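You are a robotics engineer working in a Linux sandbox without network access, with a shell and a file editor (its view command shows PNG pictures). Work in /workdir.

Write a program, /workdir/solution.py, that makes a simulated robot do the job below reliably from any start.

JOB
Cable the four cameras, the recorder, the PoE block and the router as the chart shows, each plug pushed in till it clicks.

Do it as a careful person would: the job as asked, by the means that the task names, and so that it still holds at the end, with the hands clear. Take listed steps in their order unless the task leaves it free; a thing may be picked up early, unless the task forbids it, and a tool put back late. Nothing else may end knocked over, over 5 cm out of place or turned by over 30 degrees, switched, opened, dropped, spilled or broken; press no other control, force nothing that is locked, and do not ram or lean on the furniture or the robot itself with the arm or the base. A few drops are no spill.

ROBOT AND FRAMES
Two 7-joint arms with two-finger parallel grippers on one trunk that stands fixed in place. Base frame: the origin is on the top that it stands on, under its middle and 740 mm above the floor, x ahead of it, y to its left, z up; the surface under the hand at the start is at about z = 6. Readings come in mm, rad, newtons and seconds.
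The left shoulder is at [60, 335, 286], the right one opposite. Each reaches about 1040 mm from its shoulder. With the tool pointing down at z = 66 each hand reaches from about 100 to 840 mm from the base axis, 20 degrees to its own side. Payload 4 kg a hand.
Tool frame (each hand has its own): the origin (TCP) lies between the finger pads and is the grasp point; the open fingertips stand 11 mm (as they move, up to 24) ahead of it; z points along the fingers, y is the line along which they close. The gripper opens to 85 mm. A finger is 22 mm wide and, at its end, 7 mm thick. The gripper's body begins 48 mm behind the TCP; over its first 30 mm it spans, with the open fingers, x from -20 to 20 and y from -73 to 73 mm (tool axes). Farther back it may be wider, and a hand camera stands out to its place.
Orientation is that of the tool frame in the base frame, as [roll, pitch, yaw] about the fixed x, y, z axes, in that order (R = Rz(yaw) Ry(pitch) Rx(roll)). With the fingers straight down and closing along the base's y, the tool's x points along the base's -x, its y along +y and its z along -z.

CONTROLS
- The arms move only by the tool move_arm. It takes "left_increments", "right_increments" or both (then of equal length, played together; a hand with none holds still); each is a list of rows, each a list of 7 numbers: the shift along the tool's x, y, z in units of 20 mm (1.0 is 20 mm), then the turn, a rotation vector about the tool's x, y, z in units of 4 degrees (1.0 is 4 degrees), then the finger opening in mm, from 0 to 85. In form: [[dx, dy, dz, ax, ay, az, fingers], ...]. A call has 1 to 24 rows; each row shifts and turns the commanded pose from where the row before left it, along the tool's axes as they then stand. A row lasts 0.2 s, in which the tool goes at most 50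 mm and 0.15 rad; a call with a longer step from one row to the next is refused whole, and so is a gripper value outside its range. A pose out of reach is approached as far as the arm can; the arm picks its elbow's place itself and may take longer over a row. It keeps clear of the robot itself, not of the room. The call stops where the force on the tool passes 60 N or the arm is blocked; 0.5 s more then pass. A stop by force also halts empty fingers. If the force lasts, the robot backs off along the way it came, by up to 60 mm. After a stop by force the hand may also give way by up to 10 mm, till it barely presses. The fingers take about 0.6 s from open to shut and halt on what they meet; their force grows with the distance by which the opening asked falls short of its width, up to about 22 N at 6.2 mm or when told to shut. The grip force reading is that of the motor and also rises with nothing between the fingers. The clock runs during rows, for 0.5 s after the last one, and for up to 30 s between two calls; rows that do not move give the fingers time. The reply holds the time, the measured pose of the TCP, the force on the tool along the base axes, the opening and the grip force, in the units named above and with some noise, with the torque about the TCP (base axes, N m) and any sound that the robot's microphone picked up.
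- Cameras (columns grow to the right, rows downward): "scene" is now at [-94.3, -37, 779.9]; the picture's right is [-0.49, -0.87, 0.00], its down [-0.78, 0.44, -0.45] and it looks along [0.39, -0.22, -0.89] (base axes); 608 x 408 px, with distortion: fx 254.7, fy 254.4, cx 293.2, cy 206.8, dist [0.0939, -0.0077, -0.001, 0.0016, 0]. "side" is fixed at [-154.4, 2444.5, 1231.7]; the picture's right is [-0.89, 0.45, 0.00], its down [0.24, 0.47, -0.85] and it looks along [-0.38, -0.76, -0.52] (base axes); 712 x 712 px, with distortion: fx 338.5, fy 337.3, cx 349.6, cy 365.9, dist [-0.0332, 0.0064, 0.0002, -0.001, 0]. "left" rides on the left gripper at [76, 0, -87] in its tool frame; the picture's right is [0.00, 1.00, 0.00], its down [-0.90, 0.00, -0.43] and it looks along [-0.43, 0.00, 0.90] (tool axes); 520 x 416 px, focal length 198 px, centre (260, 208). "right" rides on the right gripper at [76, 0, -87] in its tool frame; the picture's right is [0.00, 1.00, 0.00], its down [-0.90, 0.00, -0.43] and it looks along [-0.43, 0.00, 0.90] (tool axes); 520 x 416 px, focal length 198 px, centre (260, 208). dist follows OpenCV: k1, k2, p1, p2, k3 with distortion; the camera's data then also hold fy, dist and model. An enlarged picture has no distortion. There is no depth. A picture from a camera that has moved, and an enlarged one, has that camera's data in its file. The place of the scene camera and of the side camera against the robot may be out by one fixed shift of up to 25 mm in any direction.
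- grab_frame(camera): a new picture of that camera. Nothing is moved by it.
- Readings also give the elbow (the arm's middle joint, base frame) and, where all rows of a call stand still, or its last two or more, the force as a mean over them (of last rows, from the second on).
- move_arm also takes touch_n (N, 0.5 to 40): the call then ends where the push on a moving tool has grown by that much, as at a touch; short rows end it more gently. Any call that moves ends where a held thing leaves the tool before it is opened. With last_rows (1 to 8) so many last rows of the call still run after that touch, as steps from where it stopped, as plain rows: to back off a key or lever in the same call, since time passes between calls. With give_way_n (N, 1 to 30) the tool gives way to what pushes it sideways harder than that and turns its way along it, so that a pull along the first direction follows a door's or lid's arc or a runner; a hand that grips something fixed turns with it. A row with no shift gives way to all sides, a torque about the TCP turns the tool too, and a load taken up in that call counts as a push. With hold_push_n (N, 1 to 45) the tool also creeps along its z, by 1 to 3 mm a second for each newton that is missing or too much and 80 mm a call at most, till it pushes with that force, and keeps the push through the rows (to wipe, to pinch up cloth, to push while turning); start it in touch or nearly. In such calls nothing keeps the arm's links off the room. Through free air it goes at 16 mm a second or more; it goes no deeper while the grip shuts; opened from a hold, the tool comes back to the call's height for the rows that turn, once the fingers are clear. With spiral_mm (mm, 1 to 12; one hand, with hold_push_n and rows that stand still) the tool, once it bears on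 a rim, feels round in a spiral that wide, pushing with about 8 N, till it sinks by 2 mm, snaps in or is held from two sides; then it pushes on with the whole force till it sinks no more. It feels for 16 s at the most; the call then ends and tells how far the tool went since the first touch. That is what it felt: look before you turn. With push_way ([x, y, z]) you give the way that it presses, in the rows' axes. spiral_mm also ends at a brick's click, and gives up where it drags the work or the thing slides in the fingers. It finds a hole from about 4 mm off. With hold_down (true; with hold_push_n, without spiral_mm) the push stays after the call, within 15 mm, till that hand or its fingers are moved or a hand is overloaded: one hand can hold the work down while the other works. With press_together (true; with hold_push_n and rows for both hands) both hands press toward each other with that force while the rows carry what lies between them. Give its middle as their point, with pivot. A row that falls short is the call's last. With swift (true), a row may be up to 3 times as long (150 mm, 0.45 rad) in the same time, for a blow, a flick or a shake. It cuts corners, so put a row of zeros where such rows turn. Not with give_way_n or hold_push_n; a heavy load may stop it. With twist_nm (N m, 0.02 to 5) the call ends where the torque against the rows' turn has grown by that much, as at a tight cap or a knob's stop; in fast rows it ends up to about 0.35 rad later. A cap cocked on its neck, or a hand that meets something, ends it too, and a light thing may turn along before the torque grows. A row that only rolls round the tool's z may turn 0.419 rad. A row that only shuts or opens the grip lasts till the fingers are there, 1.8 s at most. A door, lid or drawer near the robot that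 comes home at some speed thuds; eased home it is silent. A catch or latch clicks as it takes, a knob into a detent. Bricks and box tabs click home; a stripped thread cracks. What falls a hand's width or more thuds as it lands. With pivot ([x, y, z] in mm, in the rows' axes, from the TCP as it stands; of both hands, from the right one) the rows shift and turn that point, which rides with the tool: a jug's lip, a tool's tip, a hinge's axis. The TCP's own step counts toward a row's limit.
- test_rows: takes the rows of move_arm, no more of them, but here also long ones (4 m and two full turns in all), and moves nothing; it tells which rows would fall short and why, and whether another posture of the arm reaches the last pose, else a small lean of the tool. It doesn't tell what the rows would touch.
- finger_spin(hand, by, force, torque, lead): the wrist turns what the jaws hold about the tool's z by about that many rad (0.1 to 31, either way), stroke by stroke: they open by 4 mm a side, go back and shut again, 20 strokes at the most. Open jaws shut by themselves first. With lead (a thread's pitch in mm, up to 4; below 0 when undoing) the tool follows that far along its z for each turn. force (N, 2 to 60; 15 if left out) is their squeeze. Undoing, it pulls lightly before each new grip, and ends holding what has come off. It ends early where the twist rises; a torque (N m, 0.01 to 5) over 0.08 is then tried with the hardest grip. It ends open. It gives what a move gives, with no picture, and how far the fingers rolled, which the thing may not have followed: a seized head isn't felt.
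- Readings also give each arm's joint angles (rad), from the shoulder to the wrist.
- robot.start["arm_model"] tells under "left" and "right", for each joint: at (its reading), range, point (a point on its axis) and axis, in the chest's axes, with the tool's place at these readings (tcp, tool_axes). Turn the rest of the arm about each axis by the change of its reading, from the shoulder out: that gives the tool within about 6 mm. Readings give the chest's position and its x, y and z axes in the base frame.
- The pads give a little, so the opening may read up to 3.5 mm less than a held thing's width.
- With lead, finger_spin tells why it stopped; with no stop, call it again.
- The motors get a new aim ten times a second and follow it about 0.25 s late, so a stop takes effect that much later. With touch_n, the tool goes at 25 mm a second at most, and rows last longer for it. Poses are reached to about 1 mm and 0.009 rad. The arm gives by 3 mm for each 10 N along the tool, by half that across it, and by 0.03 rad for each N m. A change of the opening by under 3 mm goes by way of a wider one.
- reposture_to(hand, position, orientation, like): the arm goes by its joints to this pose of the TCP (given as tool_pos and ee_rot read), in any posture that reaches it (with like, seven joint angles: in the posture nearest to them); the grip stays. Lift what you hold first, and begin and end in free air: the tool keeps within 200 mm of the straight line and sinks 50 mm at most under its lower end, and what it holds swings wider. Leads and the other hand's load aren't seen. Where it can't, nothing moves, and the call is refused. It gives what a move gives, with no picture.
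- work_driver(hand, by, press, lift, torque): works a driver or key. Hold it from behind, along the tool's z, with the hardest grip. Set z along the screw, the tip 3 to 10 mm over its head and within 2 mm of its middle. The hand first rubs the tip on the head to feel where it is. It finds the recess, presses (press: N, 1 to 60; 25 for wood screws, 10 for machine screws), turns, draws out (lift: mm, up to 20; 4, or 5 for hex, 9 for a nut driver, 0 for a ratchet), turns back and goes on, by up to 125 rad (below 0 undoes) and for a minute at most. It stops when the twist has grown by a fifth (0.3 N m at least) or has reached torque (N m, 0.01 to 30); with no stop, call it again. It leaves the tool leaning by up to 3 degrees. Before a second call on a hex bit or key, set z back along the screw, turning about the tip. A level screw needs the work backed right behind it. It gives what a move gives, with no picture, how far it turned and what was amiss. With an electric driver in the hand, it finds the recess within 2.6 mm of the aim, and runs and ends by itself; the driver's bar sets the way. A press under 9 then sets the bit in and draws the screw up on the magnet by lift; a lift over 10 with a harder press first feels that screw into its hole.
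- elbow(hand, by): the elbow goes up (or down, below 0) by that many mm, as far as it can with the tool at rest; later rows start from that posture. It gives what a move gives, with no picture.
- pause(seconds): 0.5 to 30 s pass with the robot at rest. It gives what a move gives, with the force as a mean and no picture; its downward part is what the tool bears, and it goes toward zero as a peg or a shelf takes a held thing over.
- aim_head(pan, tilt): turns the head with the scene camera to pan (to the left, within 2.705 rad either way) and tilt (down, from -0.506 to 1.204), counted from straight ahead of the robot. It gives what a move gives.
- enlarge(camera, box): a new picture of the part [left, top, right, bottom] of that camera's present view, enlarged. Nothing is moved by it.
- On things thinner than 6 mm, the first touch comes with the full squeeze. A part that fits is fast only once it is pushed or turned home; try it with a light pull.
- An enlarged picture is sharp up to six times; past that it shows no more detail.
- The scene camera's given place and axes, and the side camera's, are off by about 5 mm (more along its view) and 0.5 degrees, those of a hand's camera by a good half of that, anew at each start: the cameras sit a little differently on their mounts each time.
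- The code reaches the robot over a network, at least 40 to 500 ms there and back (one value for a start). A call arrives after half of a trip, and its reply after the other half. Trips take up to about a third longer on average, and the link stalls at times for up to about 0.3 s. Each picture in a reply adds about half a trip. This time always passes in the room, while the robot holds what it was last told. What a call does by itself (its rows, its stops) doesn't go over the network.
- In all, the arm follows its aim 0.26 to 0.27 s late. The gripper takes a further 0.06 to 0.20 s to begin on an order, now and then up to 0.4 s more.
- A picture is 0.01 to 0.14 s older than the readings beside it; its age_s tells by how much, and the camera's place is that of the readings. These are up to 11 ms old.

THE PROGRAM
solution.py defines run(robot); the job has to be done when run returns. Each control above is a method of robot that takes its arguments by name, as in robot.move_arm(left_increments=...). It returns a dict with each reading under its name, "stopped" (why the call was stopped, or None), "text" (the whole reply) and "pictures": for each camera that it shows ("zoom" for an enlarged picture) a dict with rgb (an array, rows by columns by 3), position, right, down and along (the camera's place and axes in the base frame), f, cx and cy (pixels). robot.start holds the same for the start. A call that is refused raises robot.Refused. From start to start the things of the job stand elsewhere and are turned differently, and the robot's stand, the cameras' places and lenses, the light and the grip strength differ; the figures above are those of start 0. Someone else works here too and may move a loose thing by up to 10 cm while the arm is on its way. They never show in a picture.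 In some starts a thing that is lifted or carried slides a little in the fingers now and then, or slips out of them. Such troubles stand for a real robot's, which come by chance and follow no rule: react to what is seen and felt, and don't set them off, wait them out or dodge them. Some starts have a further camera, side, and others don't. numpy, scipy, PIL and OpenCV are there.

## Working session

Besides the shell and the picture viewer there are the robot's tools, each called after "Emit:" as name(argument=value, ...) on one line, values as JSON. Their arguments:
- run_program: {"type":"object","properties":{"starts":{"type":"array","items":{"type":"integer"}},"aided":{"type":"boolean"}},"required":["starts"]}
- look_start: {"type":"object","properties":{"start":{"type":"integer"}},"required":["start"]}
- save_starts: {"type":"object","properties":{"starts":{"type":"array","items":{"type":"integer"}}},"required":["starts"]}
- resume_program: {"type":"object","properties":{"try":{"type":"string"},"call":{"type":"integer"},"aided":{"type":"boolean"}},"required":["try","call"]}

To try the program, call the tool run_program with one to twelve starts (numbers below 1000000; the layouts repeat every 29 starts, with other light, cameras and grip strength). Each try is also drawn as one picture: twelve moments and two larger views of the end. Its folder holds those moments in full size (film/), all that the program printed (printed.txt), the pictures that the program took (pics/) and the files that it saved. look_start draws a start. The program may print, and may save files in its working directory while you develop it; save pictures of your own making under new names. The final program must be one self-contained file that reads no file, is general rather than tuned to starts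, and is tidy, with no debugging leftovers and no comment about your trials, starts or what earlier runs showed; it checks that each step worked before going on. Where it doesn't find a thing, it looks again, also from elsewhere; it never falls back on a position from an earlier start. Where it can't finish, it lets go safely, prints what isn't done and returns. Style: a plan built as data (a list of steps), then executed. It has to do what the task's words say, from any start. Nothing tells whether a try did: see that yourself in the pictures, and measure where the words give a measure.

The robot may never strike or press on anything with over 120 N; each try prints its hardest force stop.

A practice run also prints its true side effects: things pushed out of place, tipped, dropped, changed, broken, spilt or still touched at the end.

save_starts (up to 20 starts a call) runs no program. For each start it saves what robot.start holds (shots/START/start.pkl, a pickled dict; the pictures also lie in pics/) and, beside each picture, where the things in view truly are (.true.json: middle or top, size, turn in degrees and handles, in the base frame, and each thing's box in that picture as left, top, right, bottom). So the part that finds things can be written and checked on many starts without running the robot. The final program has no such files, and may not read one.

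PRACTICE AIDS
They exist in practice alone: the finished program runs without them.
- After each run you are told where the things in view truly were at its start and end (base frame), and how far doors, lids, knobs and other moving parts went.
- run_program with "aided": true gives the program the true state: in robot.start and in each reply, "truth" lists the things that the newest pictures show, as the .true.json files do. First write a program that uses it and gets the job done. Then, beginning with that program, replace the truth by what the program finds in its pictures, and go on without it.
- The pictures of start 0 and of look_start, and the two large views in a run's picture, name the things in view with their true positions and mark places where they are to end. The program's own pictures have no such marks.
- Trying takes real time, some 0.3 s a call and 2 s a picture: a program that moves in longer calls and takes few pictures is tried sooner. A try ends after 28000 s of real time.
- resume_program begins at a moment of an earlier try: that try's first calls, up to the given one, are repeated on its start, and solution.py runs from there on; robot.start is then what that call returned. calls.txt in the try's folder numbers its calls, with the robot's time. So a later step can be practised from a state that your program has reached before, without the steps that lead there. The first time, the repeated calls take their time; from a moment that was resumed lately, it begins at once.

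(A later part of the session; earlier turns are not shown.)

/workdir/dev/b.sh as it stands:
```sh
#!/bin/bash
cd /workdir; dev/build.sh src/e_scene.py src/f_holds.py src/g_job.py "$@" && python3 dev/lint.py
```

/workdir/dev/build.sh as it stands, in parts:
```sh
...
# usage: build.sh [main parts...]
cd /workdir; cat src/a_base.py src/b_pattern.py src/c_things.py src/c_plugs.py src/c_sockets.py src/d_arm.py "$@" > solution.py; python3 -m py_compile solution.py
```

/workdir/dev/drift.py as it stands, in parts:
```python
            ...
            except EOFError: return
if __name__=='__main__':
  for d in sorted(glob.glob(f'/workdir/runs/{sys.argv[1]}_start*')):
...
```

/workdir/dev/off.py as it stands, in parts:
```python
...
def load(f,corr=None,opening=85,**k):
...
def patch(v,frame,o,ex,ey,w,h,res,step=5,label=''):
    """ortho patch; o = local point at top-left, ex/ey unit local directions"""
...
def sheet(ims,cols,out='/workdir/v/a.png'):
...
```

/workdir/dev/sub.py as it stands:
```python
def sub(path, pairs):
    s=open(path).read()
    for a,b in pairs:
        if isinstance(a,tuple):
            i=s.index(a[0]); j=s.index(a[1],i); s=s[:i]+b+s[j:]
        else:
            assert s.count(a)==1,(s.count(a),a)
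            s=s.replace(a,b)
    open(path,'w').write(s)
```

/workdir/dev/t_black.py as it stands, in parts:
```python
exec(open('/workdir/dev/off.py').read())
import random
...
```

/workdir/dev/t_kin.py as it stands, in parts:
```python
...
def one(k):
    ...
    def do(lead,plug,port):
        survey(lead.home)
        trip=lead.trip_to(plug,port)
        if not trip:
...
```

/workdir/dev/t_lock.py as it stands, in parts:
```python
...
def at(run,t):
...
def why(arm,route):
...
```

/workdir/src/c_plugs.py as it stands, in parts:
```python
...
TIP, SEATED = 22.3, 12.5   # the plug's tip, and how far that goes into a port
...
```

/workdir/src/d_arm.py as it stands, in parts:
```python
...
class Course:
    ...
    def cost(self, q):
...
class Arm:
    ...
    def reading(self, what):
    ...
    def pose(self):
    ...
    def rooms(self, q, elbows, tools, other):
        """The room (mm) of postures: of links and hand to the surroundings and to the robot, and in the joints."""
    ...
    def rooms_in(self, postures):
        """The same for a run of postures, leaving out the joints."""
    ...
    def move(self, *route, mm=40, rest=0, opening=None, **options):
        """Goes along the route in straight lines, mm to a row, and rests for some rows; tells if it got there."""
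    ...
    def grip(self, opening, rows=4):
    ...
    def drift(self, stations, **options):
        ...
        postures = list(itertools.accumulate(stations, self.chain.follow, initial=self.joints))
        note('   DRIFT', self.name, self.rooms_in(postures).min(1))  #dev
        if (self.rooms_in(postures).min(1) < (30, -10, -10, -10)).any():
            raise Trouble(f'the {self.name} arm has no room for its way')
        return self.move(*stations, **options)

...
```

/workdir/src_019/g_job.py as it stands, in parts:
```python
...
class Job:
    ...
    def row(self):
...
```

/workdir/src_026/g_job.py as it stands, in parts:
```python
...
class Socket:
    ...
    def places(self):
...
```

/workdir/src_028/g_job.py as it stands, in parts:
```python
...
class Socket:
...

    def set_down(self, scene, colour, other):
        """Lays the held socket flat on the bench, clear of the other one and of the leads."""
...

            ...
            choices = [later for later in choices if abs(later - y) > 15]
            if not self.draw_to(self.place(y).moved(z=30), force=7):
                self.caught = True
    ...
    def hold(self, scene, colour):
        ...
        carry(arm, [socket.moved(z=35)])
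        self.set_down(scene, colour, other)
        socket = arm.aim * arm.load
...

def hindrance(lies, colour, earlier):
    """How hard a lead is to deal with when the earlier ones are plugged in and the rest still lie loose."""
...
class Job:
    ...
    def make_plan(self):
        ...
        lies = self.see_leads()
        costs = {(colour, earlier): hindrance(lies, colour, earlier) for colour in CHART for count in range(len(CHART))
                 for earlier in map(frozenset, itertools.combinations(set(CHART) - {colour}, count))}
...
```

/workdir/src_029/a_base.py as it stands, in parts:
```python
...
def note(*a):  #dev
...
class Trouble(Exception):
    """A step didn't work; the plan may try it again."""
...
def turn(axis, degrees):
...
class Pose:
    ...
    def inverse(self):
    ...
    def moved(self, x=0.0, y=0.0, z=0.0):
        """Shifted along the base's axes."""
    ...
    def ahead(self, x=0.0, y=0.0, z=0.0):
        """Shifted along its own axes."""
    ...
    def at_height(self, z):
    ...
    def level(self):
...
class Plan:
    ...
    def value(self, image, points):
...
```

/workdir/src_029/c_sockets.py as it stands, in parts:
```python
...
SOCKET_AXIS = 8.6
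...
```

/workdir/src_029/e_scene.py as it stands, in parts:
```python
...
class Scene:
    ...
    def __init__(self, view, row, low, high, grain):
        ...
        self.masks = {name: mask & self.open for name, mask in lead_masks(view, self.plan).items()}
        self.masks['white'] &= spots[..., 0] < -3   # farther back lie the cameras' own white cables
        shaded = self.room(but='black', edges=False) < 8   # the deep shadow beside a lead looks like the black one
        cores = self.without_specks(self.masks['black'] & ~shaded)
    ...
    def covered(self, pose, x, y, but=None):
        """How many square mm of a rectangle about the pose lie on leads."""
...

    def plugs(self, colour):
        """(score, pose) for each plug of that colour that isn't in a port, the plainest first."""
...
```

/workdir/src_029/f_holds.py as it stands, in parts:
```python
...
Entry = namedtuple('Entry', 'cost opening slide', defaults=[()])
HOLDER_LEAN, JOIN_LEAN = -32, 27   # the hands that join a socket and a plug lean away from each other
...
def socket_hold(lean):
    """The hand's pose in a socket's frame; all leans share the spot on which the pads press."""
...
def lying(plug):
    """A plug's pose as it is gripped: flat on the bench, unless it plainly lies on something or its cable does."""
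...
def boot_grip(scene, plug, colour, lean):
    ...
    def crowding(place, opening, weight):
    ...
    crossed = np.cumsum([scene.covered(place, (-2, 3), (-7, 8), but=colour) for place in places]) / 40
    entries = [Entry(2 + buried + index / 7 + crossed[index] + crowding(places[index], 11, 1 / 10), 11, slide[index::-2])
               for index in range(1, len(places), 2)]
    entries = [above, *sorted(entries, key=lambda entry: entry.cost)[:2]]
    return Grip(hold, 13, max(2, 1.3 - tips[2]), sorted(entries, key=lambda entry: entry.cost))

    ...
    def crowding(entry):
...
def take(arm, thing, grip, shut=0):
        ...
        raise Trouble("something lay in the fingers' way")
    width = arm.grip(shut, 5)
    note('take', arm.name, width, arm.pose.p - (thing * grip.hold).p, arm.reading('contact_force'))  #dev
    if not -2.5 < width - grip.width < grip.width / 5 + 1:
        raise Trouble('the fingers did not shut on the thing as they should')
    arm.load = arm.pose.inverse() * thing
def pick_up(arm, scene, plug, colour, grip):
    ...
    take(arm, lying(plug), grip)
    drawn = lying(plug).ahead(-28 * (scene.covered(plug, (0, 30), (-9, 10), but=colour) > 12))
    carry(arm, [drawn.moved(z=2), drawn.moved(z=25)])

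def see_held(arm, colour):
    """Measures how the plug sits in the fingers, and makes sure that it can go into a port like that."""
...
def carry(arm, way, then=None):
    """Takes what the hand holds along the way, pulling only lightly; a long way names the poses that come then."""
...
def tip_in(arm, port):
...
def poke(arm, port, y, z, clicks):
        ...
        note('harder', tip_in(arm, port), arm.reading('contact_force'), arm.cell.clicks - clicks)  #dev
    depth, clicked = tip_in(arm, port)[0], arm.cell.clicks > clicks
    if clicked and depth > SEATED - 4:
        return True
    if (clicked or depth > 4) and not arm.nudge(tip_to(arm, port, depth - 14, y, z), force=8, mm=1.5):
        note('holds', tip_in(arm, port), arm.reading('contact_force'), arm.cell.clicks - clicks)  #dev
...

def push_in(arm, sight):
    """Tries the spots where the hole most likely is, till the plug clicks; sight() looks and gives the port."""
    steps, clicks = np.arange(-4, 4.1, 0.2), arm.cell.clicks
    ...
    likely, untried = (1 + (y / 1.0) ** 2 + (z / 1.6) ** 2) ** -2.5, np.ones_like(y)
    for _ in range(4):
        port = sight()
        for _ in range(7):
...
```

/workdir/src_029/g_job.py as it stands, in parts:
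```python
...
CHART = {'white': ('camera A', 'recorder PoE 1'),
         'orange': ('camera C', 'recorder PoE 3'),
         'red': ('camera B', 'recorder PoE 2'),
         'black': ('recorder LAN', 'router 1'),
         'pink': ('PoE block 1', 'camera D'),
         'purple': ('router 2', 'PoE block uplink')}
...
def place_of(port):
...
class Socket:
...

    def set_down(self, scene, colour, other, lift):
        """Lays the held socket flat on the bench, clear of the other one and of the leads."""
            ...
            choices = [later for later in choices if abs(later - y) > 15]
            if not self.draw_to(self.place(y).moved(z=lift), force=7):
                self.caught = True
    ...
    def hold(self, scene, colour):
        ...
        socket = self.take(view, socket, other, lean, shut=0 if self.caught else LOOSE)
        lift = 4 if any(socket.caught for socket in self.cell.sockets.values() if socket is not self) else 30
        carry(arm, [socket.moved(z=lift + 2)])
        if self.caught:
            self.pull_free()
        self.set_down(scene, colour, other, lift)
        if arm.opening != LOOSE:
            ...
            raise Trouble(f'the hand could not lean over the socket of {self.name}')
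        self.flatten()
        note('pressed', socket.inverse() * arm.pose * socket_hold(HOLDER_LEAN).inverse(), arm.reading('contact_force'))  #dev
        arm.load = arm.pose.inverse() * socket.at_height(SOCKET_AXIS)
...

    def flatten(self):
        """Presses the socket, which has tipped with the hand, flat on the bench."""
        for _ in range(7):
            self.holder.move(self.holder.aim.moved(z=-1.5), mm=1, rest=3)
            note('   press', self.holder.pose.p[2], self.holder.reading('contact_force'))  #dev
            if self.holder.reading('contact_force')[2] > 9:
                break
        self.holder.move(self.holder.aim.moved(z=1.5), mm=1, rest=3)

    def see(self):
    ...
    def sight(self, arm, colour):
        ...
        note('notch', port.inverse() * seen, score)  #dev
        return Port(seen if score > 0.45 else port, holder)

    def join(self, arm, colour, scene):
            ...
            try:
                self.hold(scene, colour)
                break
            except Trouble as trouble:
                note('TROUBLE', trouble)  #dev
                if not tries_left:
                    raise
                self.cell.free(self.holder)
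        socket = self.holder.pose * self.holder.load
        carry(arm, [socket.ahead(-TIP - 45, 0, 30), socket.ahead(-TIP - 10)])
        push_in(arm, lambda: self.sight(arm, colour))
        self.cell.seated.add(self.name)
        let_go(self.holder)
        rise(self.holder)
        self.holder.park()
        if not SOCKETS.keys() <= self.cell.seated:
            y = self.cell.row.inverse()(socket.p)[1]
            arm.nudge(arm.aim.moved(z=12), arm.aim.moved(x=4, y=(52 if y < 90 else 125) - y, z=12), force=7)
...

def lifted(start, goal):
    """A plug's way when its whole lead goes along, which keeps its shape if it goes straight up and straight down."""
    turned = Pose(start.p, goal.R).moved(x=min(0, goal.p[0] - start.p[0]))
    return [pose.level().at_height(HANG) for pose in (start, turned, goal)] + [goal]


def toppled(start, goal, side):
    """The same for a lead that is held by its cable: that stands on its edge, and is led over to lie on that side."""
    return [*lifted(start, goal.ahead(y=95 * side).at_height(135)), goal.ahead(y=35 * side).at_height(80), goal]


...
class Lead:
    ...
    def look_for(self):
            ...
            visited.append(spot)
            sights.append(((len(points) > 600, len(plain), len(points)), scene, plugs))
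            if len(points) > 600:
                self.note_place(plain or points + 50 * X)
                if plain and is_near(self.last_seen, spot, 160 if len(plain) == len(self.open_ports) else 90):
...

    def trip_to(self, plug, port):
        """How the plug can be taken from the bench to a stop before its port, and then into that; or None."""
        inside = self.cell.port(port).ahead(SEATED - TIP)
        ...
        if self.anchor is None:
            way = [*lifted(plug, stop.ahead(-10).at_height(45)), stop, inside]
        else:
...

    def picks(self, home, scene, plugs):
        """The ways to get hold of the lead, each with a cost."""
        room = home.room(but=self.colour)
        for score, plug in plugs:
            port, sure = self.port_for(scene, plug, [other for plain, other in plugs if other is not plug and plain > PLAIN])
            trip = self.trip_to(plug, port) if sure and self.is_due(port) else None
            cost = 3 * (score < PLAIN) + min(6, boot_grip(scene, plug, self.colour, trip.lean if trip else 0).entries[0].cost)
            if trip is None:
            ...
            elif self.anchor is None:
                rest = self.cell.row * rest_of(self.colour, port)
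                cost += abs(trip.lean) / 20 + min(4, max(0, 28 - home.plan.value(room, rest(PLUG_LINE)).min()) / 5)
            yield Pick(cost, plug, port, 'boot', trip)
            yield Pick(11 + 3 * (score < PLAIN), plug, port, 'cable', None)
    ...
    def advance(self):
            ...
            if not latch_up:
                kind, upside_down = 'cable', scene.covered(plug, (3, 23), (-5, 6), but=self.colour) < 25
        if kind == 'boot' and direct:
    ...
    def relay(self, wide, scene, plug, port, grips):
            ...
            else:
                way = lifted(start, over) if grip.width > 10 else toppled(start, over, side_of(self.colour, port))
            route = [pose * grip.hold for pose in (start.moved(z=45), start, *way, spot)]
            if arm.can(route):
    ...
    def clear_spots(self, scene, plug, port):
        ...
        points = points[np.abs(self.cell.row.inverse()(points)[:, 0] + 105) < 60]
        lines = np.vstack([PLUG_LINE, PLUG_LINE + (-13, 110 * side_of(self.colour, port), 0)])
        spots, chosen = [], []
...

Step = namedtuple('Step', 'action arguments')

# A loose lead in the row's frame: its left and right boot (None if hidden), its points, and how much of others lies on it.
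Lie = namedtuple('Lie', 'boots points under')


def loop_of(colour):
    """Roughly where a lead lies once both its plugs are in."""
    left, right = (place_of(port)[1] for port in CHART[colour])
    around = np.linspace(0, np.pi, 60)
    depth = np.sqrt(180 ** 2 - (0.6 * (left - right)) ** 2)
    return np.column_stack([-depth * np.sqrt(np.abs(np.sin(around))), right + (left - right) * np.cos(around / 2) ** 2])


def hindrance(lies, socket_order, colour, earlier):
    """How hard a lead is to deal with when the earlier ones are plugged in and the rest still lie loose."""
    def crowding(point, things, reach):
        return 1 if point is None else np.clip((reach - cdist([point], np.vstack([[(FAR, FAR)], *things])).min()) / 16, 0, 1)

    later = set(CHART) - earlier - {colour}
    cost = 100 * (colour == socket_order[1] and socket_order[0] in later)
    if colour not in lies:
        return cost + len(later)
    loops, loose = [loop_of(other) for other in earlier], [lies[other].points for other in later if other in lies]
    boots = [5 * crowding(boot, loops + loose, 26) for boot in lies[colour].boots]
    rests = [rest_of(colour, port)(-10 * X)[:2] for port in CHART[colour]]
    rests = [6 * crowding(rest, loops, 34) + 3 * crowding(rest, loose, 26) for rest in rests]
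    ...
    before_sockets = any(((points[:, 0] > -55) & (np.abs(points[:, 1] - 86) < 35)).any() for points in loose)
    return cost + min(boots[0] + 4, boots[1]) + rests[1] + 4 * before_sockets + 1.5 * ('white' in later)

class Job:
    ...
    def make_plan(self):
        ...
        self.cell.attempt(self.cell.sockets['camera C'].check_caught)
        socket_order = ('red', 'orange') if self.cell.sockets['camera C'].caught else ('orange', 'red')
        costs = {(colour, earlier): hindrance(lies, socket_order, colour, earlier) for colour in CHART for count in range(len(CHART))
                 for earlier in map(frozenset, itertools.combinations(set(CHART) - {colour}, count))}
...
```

```bash
cd /workdir
python3 - <<'E'
exec(open('dev/sub.py').read())
sub('src/d_arm.py',[("""        note('   DRIFT', self.name, self.rooms_in(postures).min(1))  #dev
        if (self.rooms_in(postures).min(1) < (30, -10, -10, -10)).any():
""","""        rooms = self.rooms_in(postures)
        note('   DRIFT', self.name, rooms.min(1))  #dev
        if (rooms.min(1) < np.minimum((30, -10, -10, -10), rooms[:, 0] - 3)).any():
""")])
sub('src/e_scene.py',[("""        self.masks['white'] &= spots[..., 0] < -3   # farther back lie the cameras' own white cables
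""","""        for colour in ('white', 'black'):   # farther back lie the cameras' white cables and their sockets' dark faces
            self.masks[colour] &= spots[..., 0] < -3
""")])
sub('src/f_holds.py',[
("""    entries = [Entry(2 + buried + index / 7 + crossed[index] + crowding(places[index], 11, 1 / 10), 11, slide[index::-2])
               for index in range(1, len(places), 2)]
""","""    entries = [Entry(2 + index / 7 + 20 * min(1, buried + crossed[index]) + crowding(places[index], 11, 1 / 10), 11, slide[index::-2])
               for index in range(1, len(places), 2)]
"""),
("""    entries = [above, *sorted(entries, key=lambda entry: entry.cost)[:2]]
""","""    entries = [above, *sorted((entry for entry in entries if entry.cost < 15), key=lambda entry: entry.cost)[:2]]
"""),
("""    width = arm.grip(shut, 5)
    note('take', arm.name, width, arm.pose.p - (thing * grip.hold).p, arm.reading('contact_force'))  #dev
    if not -2.5 < width - grip.width < grip.width / 5 + 1:
""","""    began, force = arm.cell.reply['time'], arm.reading('contact_force')
    width = arm.grip(shut, 5)
    note('take', arm.name, width, arm.pose.p - (thing * grip.hold).p, arm.reading('contact_force'), arm.cell.reply['time'] - began)  #dev
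    pinched = arm.cell.reply['time'] - began > 4.5 or np.linalg.norm(arm.reading('contact_force') - force) > 5
    if pinched or not -2.5 < width - grip.width < grip.width / 5 + 1:
"""),
("""    drawn = lying(plug).ahead(-28 * (scene.covered(plug, (0, 30), (-9, 10), but=colour) > 12))
""","""    drawn = lying(plug).ahead((-28 if grip.width > 10 else -48) * scene.is_crossed(plug, colour, 0 if grip.width > 10 else -25))
"""),
("""    depth, clicked = tip_in(arm, port)[0], arm.cell.clicks > clicks
    if clicked and depth > SEATED - 4:
        return True
""","""    (depth, *aside), clicked = tip_in(arm, port), arm.cell.clicks > clicks
    if clicked and depth > SEATED - 4:
        return True
    if not clicked and (depth > SEATED + 2.5 or np.abs(aside).max() > (3.5 if depth > 4 else 8)):
        raise Trouble('the plug went past its port')
"""),
("""def push_in(arm, sight):""","""def push_in(arm, sight, rounds):"""),
("""    for _ in range(4):
        port = sight()""","""    for _ in range(rounds):
        port = sight()"""),
])
sub('src/e_scene.py',[("""    def plugs(self, colour):""","""    def is_crossed(self, plug, colour, start):
        \"\"\"Whether another lead passes a plug from that x on; its clear nose may itself look like a lead, so that is left out.\"\"\"
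        return self.covered(plug, (start, 33), (-13, 14), but=colour) - self.covered(plug, (0, 25), (-8, 9), but=colour) > 15

    def plugs(self, colour):""")])
sub('src/g_job.py',[
("    push_in(arm, sight)\n","    push_in(arm, sight, 4)\n"),
("""        lift = 4 if any(socket.caught for socket in self.cell.sockets.values() if socket is not self) else 30
        carry(arm, [socket.moved(z=lift + 2)])
""","""        carry(arm, [socket.moved(z=32)])
"""),
("self.set_down(scene, colour, other, lift)","self.set_down(scene, colour, other)"),
("def set_down(self, scene, colour, other, lift):","def set_down(self, scene, colour, other):"),
("self.place(y).moved(z=lift)","self.place(y).moved(z=30)"),
("""        self.flatten()
""","""        self.flatten((socket.at_height(SOCKET_AXIS) * socket_hold(HOLDER_LEAN)).p[2] - 3.7)
"""),
("""    def flatten(self):
        \"\"\"Presses the socket, which has tipped with the hand, flat on the bench.\"\"\"
        for _ in range(7):
""","""    def flatten(self, height):
        \"\"\"Presses the socket, which has tipped with the hand, flat on the bench; the hand sinks to that height meanwhile.\"\"\"
        for _ in range(11):
"""),
("""            if self.holder.reading('contact_force')[2] > 9:
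                break
        self.holder.move(self.holder.aim.moved(z=1.5), mm=1, rest=3)
""","""            force = self.holder.reading('contact_force')[2]
            if force > (8 if self.holder.pose.p[2] < height else 19):
                break
        self.holder.move(self.holder.aim.moved(z=max(1.5, (force - 5) / 3)), mm=1, rest=3)
"""),
("seen if score > 0.45 else port, holder","seen if score > 0.58 else port.moved(z=0.5), holder"),
("""            try:
                self.hold(scene, colour)
                break
            except Trouble as trouble:
                note('TROUBLE', trouble)  #dev
                if not tries_left:
                    raise
                self.cell.free(self.holder)
        socket = self.holder.pose * self.holder.load
        carry(arm, [socket.ahead(-TIP - 45, 0, 30), socket.ahead(-TIP - 10)])
        push_in(arm, lambda: self.sight(arm, colour))
""","""            try:
                self.hold(scene, colour)
                socket = self.holder.pose * self.holder.load
                carry(arm, [socket.ahead(-TIP - 45, 0, 30), socket.ahead(-TIP - 10)])
                push_in(arm, lambda: self.sight(arm, colour), 2)
                break
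            except Trouble as trouble:
                note('TROUBLE', trouble)  #dev
                if not tries_left or arm.load is None:
                    raise
            plug = arm.aim * arm.load
            if plug.p[2] < 60:
                carry(arm, [plug.ahead(-25), plug.ahead(-50).at_height(45), self.cell.row * STANDBY])
            self.cell.free(self.holder)
            see_held(arm, colour)
"""),
("""def lifted(start, goal):
    \"\"\"A plug's way when its whole lead goes along, which keeps its shape if it goes straight up and straight down.\"\"\"
    turned = Pose(start.p, goal.R).moved(x=min(0, goal.p[0] - start.p[0]))
    return [pose.level().at_height(HANG) for pose in (start, turned, goal)] + [goal]


def toppled(start, goal, side):
    \"\"\"The same for a lead that is held by its cable: that stands on its edge, and is led over to lie on that side.\"\"\"
    return [*lifted(start, goal.ahead(y=95 * side).at_height(135)), goal.ahead(y=35 * side).at_height(80), goal]
""","""def laid(goal, aside):
    \"\"\"A plug's way down to the goal from that far aside, on which its hanging lead falls into a U on that side.\"\"\"
    return [goal.level().ahead(40, aside).at_height(250), goal]


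def landing(goal, aside):
    \"\"\"The points that the other plug passes over meanwhile.\"\"\"
    side = np.sign(aside)
    first, last = (-43, aside + 72 * side, 0), (-22, side * max(113, abs(aside) + 79), 0)
    return goal.level()(np.linspace(first, last, 4)[:, None] + PLUG_LINE @ turn(Z, 20 * side).T).reshape(-1, 3)


def toppled(goal, side):
    \"\"\"The way down for a lead that is held by its cable: that hangs on its edge, and is led over to lie on that side.\"\"\"
    return [goal.ahead(y=120 * side).at_height(230), goal.ahead(y=57 * side).at_height(110), goal]
"""),
("""    def trip_to(self, plug, port):
""","""    def lifted(self, plug, way_down):
        \"\"\"A plug's way when its whole lead goes along; that is first drawn forward from under any lead that is in its ports.\"\"\"
        spot, way = self.cell.row.inverse()(plug.p), []
        spans = [[place_of(port)[1] for port in ports] for ports in CHART.values() if self.cell.seated & set(ports)]
        if -230 < spot[0] < -30 and any(right - 30 < spot[1] < left + 30 for left, right in spans):
            plug = plug.level().moved(x=-25 - spot[0]).at_height(100)
            way = [plug]
        turned = Pose(plug.p, way_down[0].R).moved(x=min(0, way_down[0].p[0] - plug.p[0]))
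        return [*way, *(pose.level().at_height(HANG) for pose in (plug, turned, way_down[0])), *way_down]

    def best_landing(self, home, port):
        \"\"\"How much room the other plug has when the lead is laid before that port, and from how far aside to lay it.\"\"\"
        room, goal = home.room(but=self.colour), self.cell.port(port).ahead(-TIP - 20)
        return max((min(28, home.plan.value(room, landing(goal, aside)).min()) - abs(abs(aside) - 45) / 10, aside)
                   for aside in side_of(self.colour, port) * np.array([15, 30, 45, 60]))

    def trip_to(self, plug, port, aside):
"""),
("way = [*lifted(plug, stop.ahead(-10).at_height(45)), stop, inside]","way = [*self.lifted(plug, laid(stop.ahead(-10).at_height(45), aside)), stop, inside]"),
("""        room = home.room(but=self.colour)
        for score, plug in plugs:
""","""        for score, plug in plugs:
"""),
("""            trip = self.trip_to(plug, port) if sure and self.is_due(port) else None
""","""            room, aside = self.best_landing(home, port)
            trip = self.trip_to(plug, port, aside) if sure and self.is_due(port) else None
"""),
("""                rest = self.cell.row * rest_of(self.colour, port)
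                cost += abs(trip.lean) / 20 + min(4, max(0, 28 - home.plan.value(room, rest(PLUG_LINE)).min()) / 5)
""","""                cost += abs(trip.lean) / 20 + min(4, (28 - room) / 5) + 4 * (trapped and not self.is_trapped(plug))
"""),
("""        \"\"\"The ways to get hold of the lead, each with a cost.\"\"\"
""","""        \"\"\"The ways to get hold of the lead, each with a cost.\"\"\"
        trapped = any(self.is_trapped(plug) for _, plug in plugs)
"""),
("""    def picks(self, home, scene, plugs):""","""    def is_trapped(self, plug):
        \"\"\"Whether a plug lies within the loop of a lead that is in its ports.\"\"\"
        return within(self.cell.row.inverse()(plug.p), [colour for colour, ports in CHART.items() if self.cell.seated >= set(ports)])

    def picks(self, home, scene, plugs):"""),
("scene.covered(plug, (3, 23), (-5, 6), but=self.colour) < 25","not scene.is_crossed(plug, self.colour, 0)"),
("""                way = lifted(start, over) if grip.width > 10 else toppled(start, over, side_of(self.colour, port))
""","""                side = side_of(self.colour, port)
                way = self.lifted(start, laid(over, 35 * side) if grip.width > 10 else toppled(over, side))
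"""),
("PLUG_LINE + (-13, 110 * side_of(self.colour, port), 0)","PLUG_LINE + (-22, 114 * side_of(self.colour, port), 0)"),
("""            sights.append(((len(points) > 600, len(plain), len(points)), scene, plugs))
            if len(points) > 600:
""","""            shown = len(points) > 600 or any(score > 0.53 for score, _ in plugs)
            sights.append(((shown, len(plain), len(points)), scene, plugs))
            if shown:
"""),
("""def loop_of(colour):
    \"\"\"Roughly where a lead lies once both its plugs are in.\"\"\"
    left, right = (place_of(port)[1] for port in CHART[colour])
    around = np.linspace(0, np.pi, 60)
    depth = np.sqrt(180 ** 2 - (0.6 * (left - right)) ** 2)
    return np.column_stack([-depth * np.sqrt(np.abs(np.sin(around))), right + (left - right) * np.cos(around / 2) ** 2])


def hindrance(lies, socket_order, colour, earlier):""","""def hindrance(lies, colour, earlier):"""),
("""def laid(goal, aside):""","""def loop_of(colour):
    \"\"\"Roughly where a lead lies once both its plugs are in.\"\"\"
    left, right = (place_of(port)[1] for port in CHART[colour])
    around = np.linspace(0, np.pi, 60)
    depth = np.sqrt(180 ** 2 - (0.6 * (left - right)) ** 2)
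    return np.column_stack([-depth * np.sqrt(np.abs(np.sin(around))), right + (left - right) * np.cos(around / 2) ** 2])


def within(point, colours):
    \"\"\"Whether a point in the row's frame lies within the loop of one of those leads.\"\"\"
    return any(cv2.pointPolygonTest(loop_of(colour).astype(np.float32), point[:2].tolist(), False) > 0 for colour in colours)


def laid(goal, aside):"""),
("""    cost = 100 * (colour == socket_order[1] and socket_order[0] in later)
""","""    cost = sum(RATHER_FIRST.get((colour, other), 0) for other in earlier)
"""),
("""    boots = [5 * crowding(boot, loops + loose, 26) for boot in lies[colour].boots]
""","""    boots = [5 * crowding(boot, loops + loose, 26) + 1.5 * (boot is not None and within(boot, earlier)) for boot in lies[colour].boots]
"""),
(" + 4 * before_sockets + 1.5 * ('white' in later)"," + 4 * before_sockets"),
("""Step = namedtuple('Step', 'action arguments')
""","""Step = namedtuple('Step', 'action arguments')

# Pairs of leads of which the first is better plugged in before the second, and how much that counts.
RATHER_FIRST = {('orange', 'red'): 100, ('orange', 'white'): 4, ('red', 'white'): 4, ('black', 'pink'): 3}
"""),
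("""        socket_order = ('red', 'orange') if self.cell.sockets['camera C'].caught else ('orange', 'red')
""",""),
("hindrance(lies, socket_order, colour, earlier) for","hindrance(lies, colour, earlier) for"),
])
E
sed -i 's/trip=lead.trip_to(plug,port)$/trip=lead.trip_to(plug,port,45*side_of(lead.colour,port))/' dev/t_kin.py; dev/b.sh; cat dev/t_smoke.py
```

```text
undefined set()
unused defs set()
unknown self/arm attrs set()
unused globals set()
exec(open('/workdir/dev/t_reach.py').read().split("if __name__")[0])
import traceback,collections
from multiprocessing import Pool
def keep(*a,**k): pass
def one(a):
    run,k=a; fs=sorted(glob.glob(f'/workdir/runs/{run}_start{k}/*.pkl')); j=mk(k); c=j.cell; out=[]; cnt=collections.Counter(); t0=time.time()
    c.robot.r.update({h+'_contact_force':np.zeros(3) for h in('left','right')})
    def scene_of(f):
        v=load(f); m=v.tool.p*(1,1,0)-(45,0,0); c.row=v.row
        return Scene(v,v.row,m[:2]-(190,250),m[:2]+(190,250),1.0)
    sv=[f for f in fs if 'survey' in f]; it=iter(sv[:3]); c.survey=lambda spot: scene_of(next(it)); c.row=load(sv[0]).row
    notes=[]; globals()['note']=lambda *a: notes.append(a)
    j.make_plan(); out.append(str([n[1] for n in notes if n[0]=='PLAN'][0]))
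    n=0
    for i,f in enumerate(fs):
        try:
            if 'above_' in f and 'survey' in fs[i-1] and n<7:
                n+=1; col=f.split('above_')[1][:-4]; lead=j.leads[col]; wide=scene_of(fs[i-1]); t=time.time()
                p=lead.choose(lead.picks(wide,wide,lead.loose_plugs(wide))); lead.tried=[]
                v=load(f); plug=Pose(*v.d['guess']); m=plug([-20,0,0]); sc=Scene(v,c.row,m[:2]-85,m[:2]+85,.5)
                g=boot_grip(sc,plug,col,0); cg=cable_grip(sc,plug,col,0); sp=lead.clear_spots(wide,plug,p.port)
                out.append(f'{col[:3]}:{p.kind}{p.cost:.0f}{"T" if p.trip else ""}[{" ".join("%.1f/%d"%(e.cost,e.opening) for e in g.entries)}]{time.time()-t:.0f}s')
            if 'sockets' in f and cnt['s']<4:
                cnt['s']+=1; v=load(f); ss=find_sockets(v,c.row)
                for nme,s in ss.items():
                    so=c.sockets[nme]; other=next((o for q,o in ss.items() if q!=nme),None); lean=so.lean_for(s)
                    out.append(f'{nme[-1]}{lean}'+('' if lean is None else str([(round(float(e.cost),1),e.opening) for e in so.grip(s,other,lean,False).entries[:2]]).replace(' ','')))
        except Trouble as e: out.append(f'!{e}')
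        except Exception: out.append(traceback.format_exc()[-700:]); break
    return k,' '.join(out),round(time.time()-t0)
for r in Pool(2).imap(one,[(sys.argv[1],int(k)) for k in sys.argv[2:]]): print(*r,flush=True)
```

```bash
cd /workdir; python3 - <<'E'
exec(open('dev/sub.py').read())
sub('src/e_scene.py',[("""        for colour in ('white', 'black'):   # farther back lie the cameras' white cables and their sockets' dark faces
            self.masks[colour] &= spots[..., 0] < -3
""","""        for colour in ('white', 'black'):   # the bullet cameras' white cables, and their sockets' dark faces
            self.masks[colour] &= (spots[..., 0] < -3) | (spots[..., 1] < -200)
""")])
E
for r in 028_start4 028_start13 028_start17 029_start17 029_start4 029_start14 029_start13 029_start23 026_start4 026_start17 028_start14 028_start19; do echo $r $(ls runs/$r | grep sockets | cut -c1-3); done
cat > dev/t_socks.py <<'E'
exec(open('/workdir/dev/off.py').read())
def files(args): return [glob.glob(f'runs/{a.split(":")[0]}_start{a.split(":")[1]}/{int(a.split(":")[2]):03d}_*')[0] for a in args]
if __name__=='__main__':
    ims=[]
    for a,f in zip(sys.argv[1:],files(sys.argv[1:])):
        v=load(f); ims.append(patch(v,v.row,(215,185,15),(0,-1,0),(-1,0,0),180,240,0.66,20,a))
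    sheet(ims,6)
E
```

```text
028_start4 014 052 095 096 097 098 099 100 101 102 103 104 105 106
028_start13 014 056 060 062 064 070 072 075 078 117 121
028_start17 014 056 057 058 059 060 061 062 063 064 065 066 067 101
029_start17 014 025 028 039 040 041
029_start4 014 029 031 052 053 054 055 056 057 058 059 060 061 062 063 068 069 070
029_start14 014 025 041 043 047
029_start13 014 025 041
029_start23 014 025 027 029 033 057
026_start4 014 017 040 041 042 043 044 046 048 049 050 051 052 054 060 062 063 064 065 066 068 069 070 071 072 074 075 076 077 078 086 087 088 089 090 092 093 094 095 096 098 099 100 101 102 104 105 106 107 108 114 115 116 117 118 120 121 122 123 124 126 127 128 129 130 132 133 134 135 136
026_start17 014 028 053 054 055 056 057 062 063 064 065 072 073 074 075 080 081 082 083 145 146 147 148 149 154 155 156 157 171
028_start14 014 047 050 054
028_start19 014 033 101
```

```bash
cd /workdir; python3 dev/t_socks.py 028:4:14 028:4:95 028:4:96 028:13:14 028:13:56 028:17:14 028:17:56 028:17:57 029:17:39 029:4:52 029:14:43 029:23:57 026:4:40 026:17:53 028:14:50 028:19:33 028:19:101 028:17:101
```

```text
(1089, 1632, 3)
```

View /workdir/v/a.png

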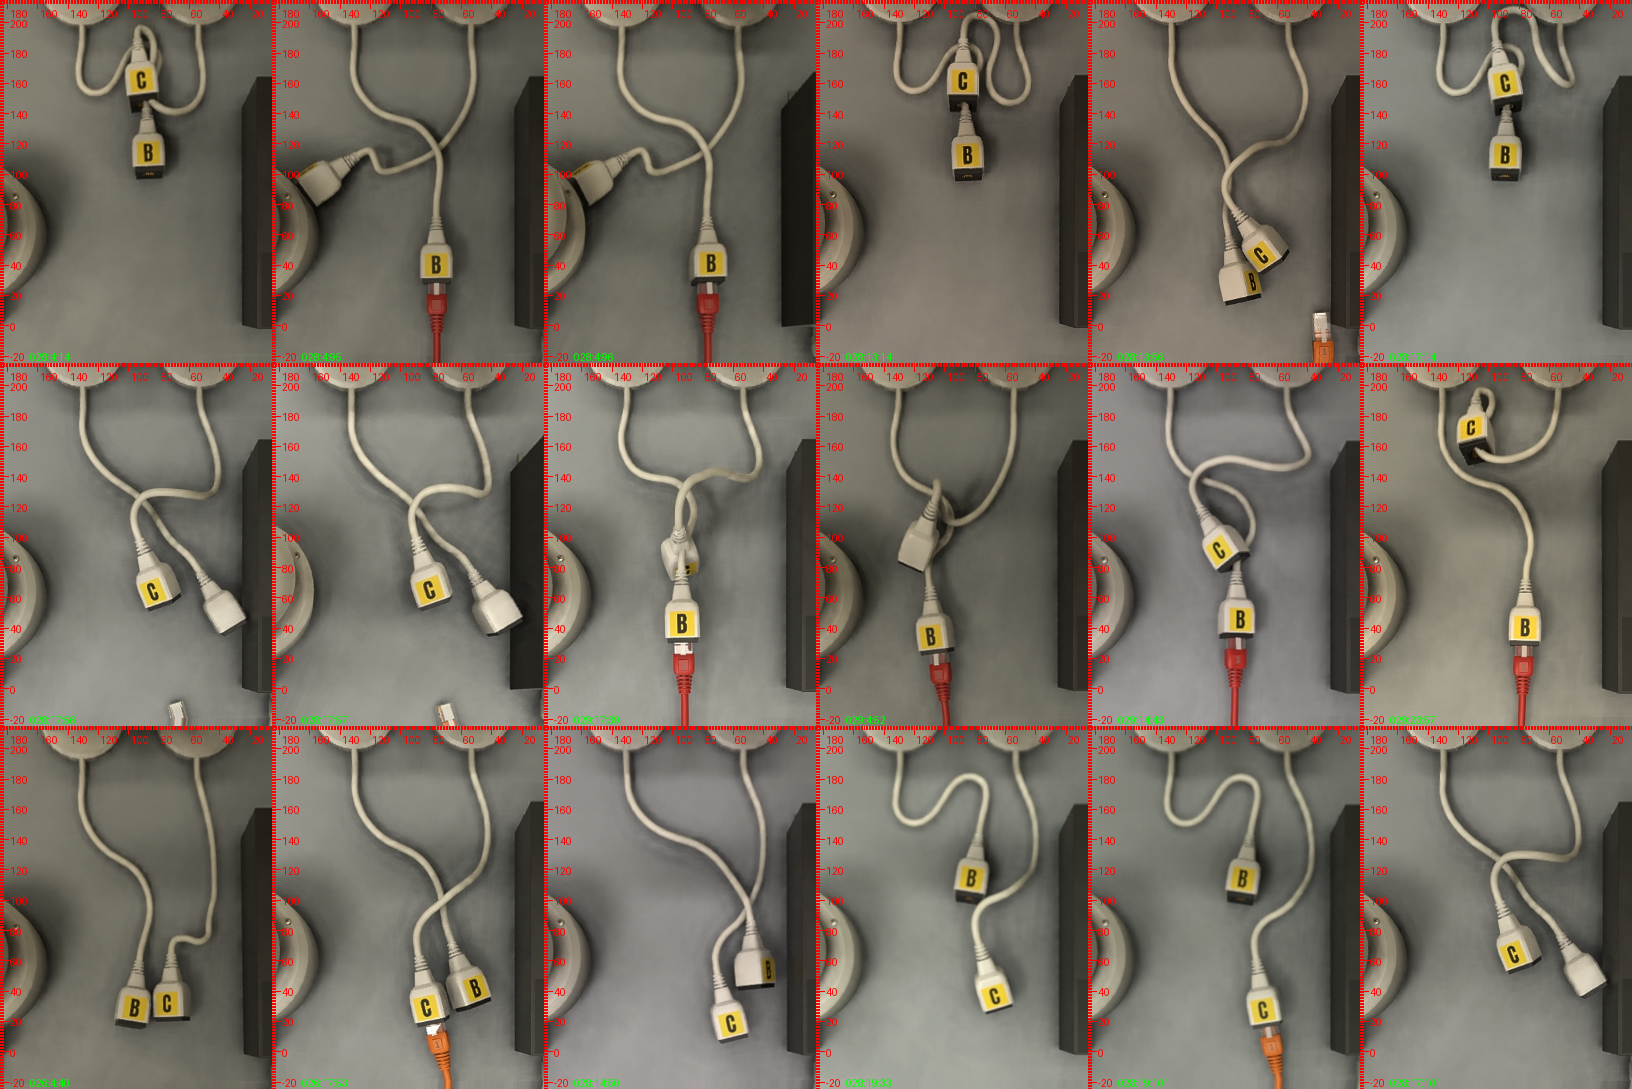

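```bash
cd /workdir; python3 - <<'E'
import glob,re
for r in sorted(glob.glob('runs/02[4-9]_start*/log.txt')):
    cur=None;out=[]
    for l in open(r):
        w=l.split()
        if len(w)<3: continue
        if w[1]=='socket' and w[2]=='near':
            m=re.search(r'<(\S+) (\S+) (\S+) \| (\S+) (\S+) (\S+)> (\S+)',l); cur=m if abs(float(m[6]))>9 else None
        elif w[1]=='take' and cur: out.append(f'({cur[1]},{cur[2]},{cur[3]} h{cur[4]} r{cur[6]} s{cur[7]}) w{w[3]}'); cur=None
        elif w[1]=='TROUBLE' and cur: out.append(f'(r{cur[6]} s{cur[7]}) {w[2]}'); cur=None
    if out: print(r[5:-8].replace('_start','/'),*out[:7])
E
```

```text
025/13 (37.0,93.7,11.1 h25.4 r-15.0 s0.81) w21.9
025/14 (13.3,99.7,19.1 h-4.3 r-14.0 s0.53) w21.0
025/19 (49.5,54.5,9.8 h8.8 r11.9 s0.8) w20.8
025/23 (136.1,94.7,12.6 h25.1 r14.6 s0.82) w21.9
026/14 (36.6,79.8,9.8 h12.6 r-14.8 s0.79) w22.1
026/17 (74.8,125.4,10.3 h-10.5 r-15.4 s0.73) w21.3
026/23 (35.1,115.7,11.2 h-14.0 r-15.0 s0.71) w23.2 (20.8,111.2,11.6 h3.4 r-15.0 s0.56) w23.0 (22.5,112.1,11.2 h3.4 r-15.0 s0.63) w22.2
026/4 (68.6,90.5,18.9 h33.5 r-15.3 s0.5) w22.7 (38.2,113.4,14.2 h-20.2 r-15.0 s0.76) w22.3 (r-14.9 s0.78) something (r-14.5 s0.79) something (r-13.8 s0.8) something (r-13.3 s0.79) something (r-14.0 s0.79) something
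028/13 (15.7,83.6,13.1 h9.1 r40.1 s0.55) w21.3 (10.8,108.2,13.5 h-11.8 r40.3 s0.56) w29.4 (11.6,107.0,13.9 h-9.0 r40.4 s0.51) w28.6 (12.5,108.3,14.1 h-11.4 r40.5 s0.52) w28.9 (13.0,108.1,13.9 h-12.0 r40.5 s0.52) w28.8 (13.1,107.4,14.3 h-11.2 r40.6 s0.53) w17.2 (17.3,96.6,14.1 h-4.8 r40.2 s0.8) w29.5
028/14 (33.2,63.1,10.2 h18.3 r-16.3 s0.79) w22.2
028/17 (56.6,74.9,12.5 h22.7 r-34.6 s0.81) w28.5
028/19 (29.3,63.3,7.3 h18.7 r-10.9 s0.77) w21.3
029/14 (79.2,89.8,15.6 h27.7 r-35.4 s0.79) w1.8 (82.1,87.0,15.0 h30.6 r-34.4 s0.79) w28.5 (49.4,120.8,10.8 h-6.0 r-16.9 s0.78) w21.1
029/23 (152.9,107.7,17.4 h0.7 r-17.1 s0.75) w21.7
029/4 (90.7,92.6,8.0 h-2.7 r-10.1 s0.8) w21.3
```

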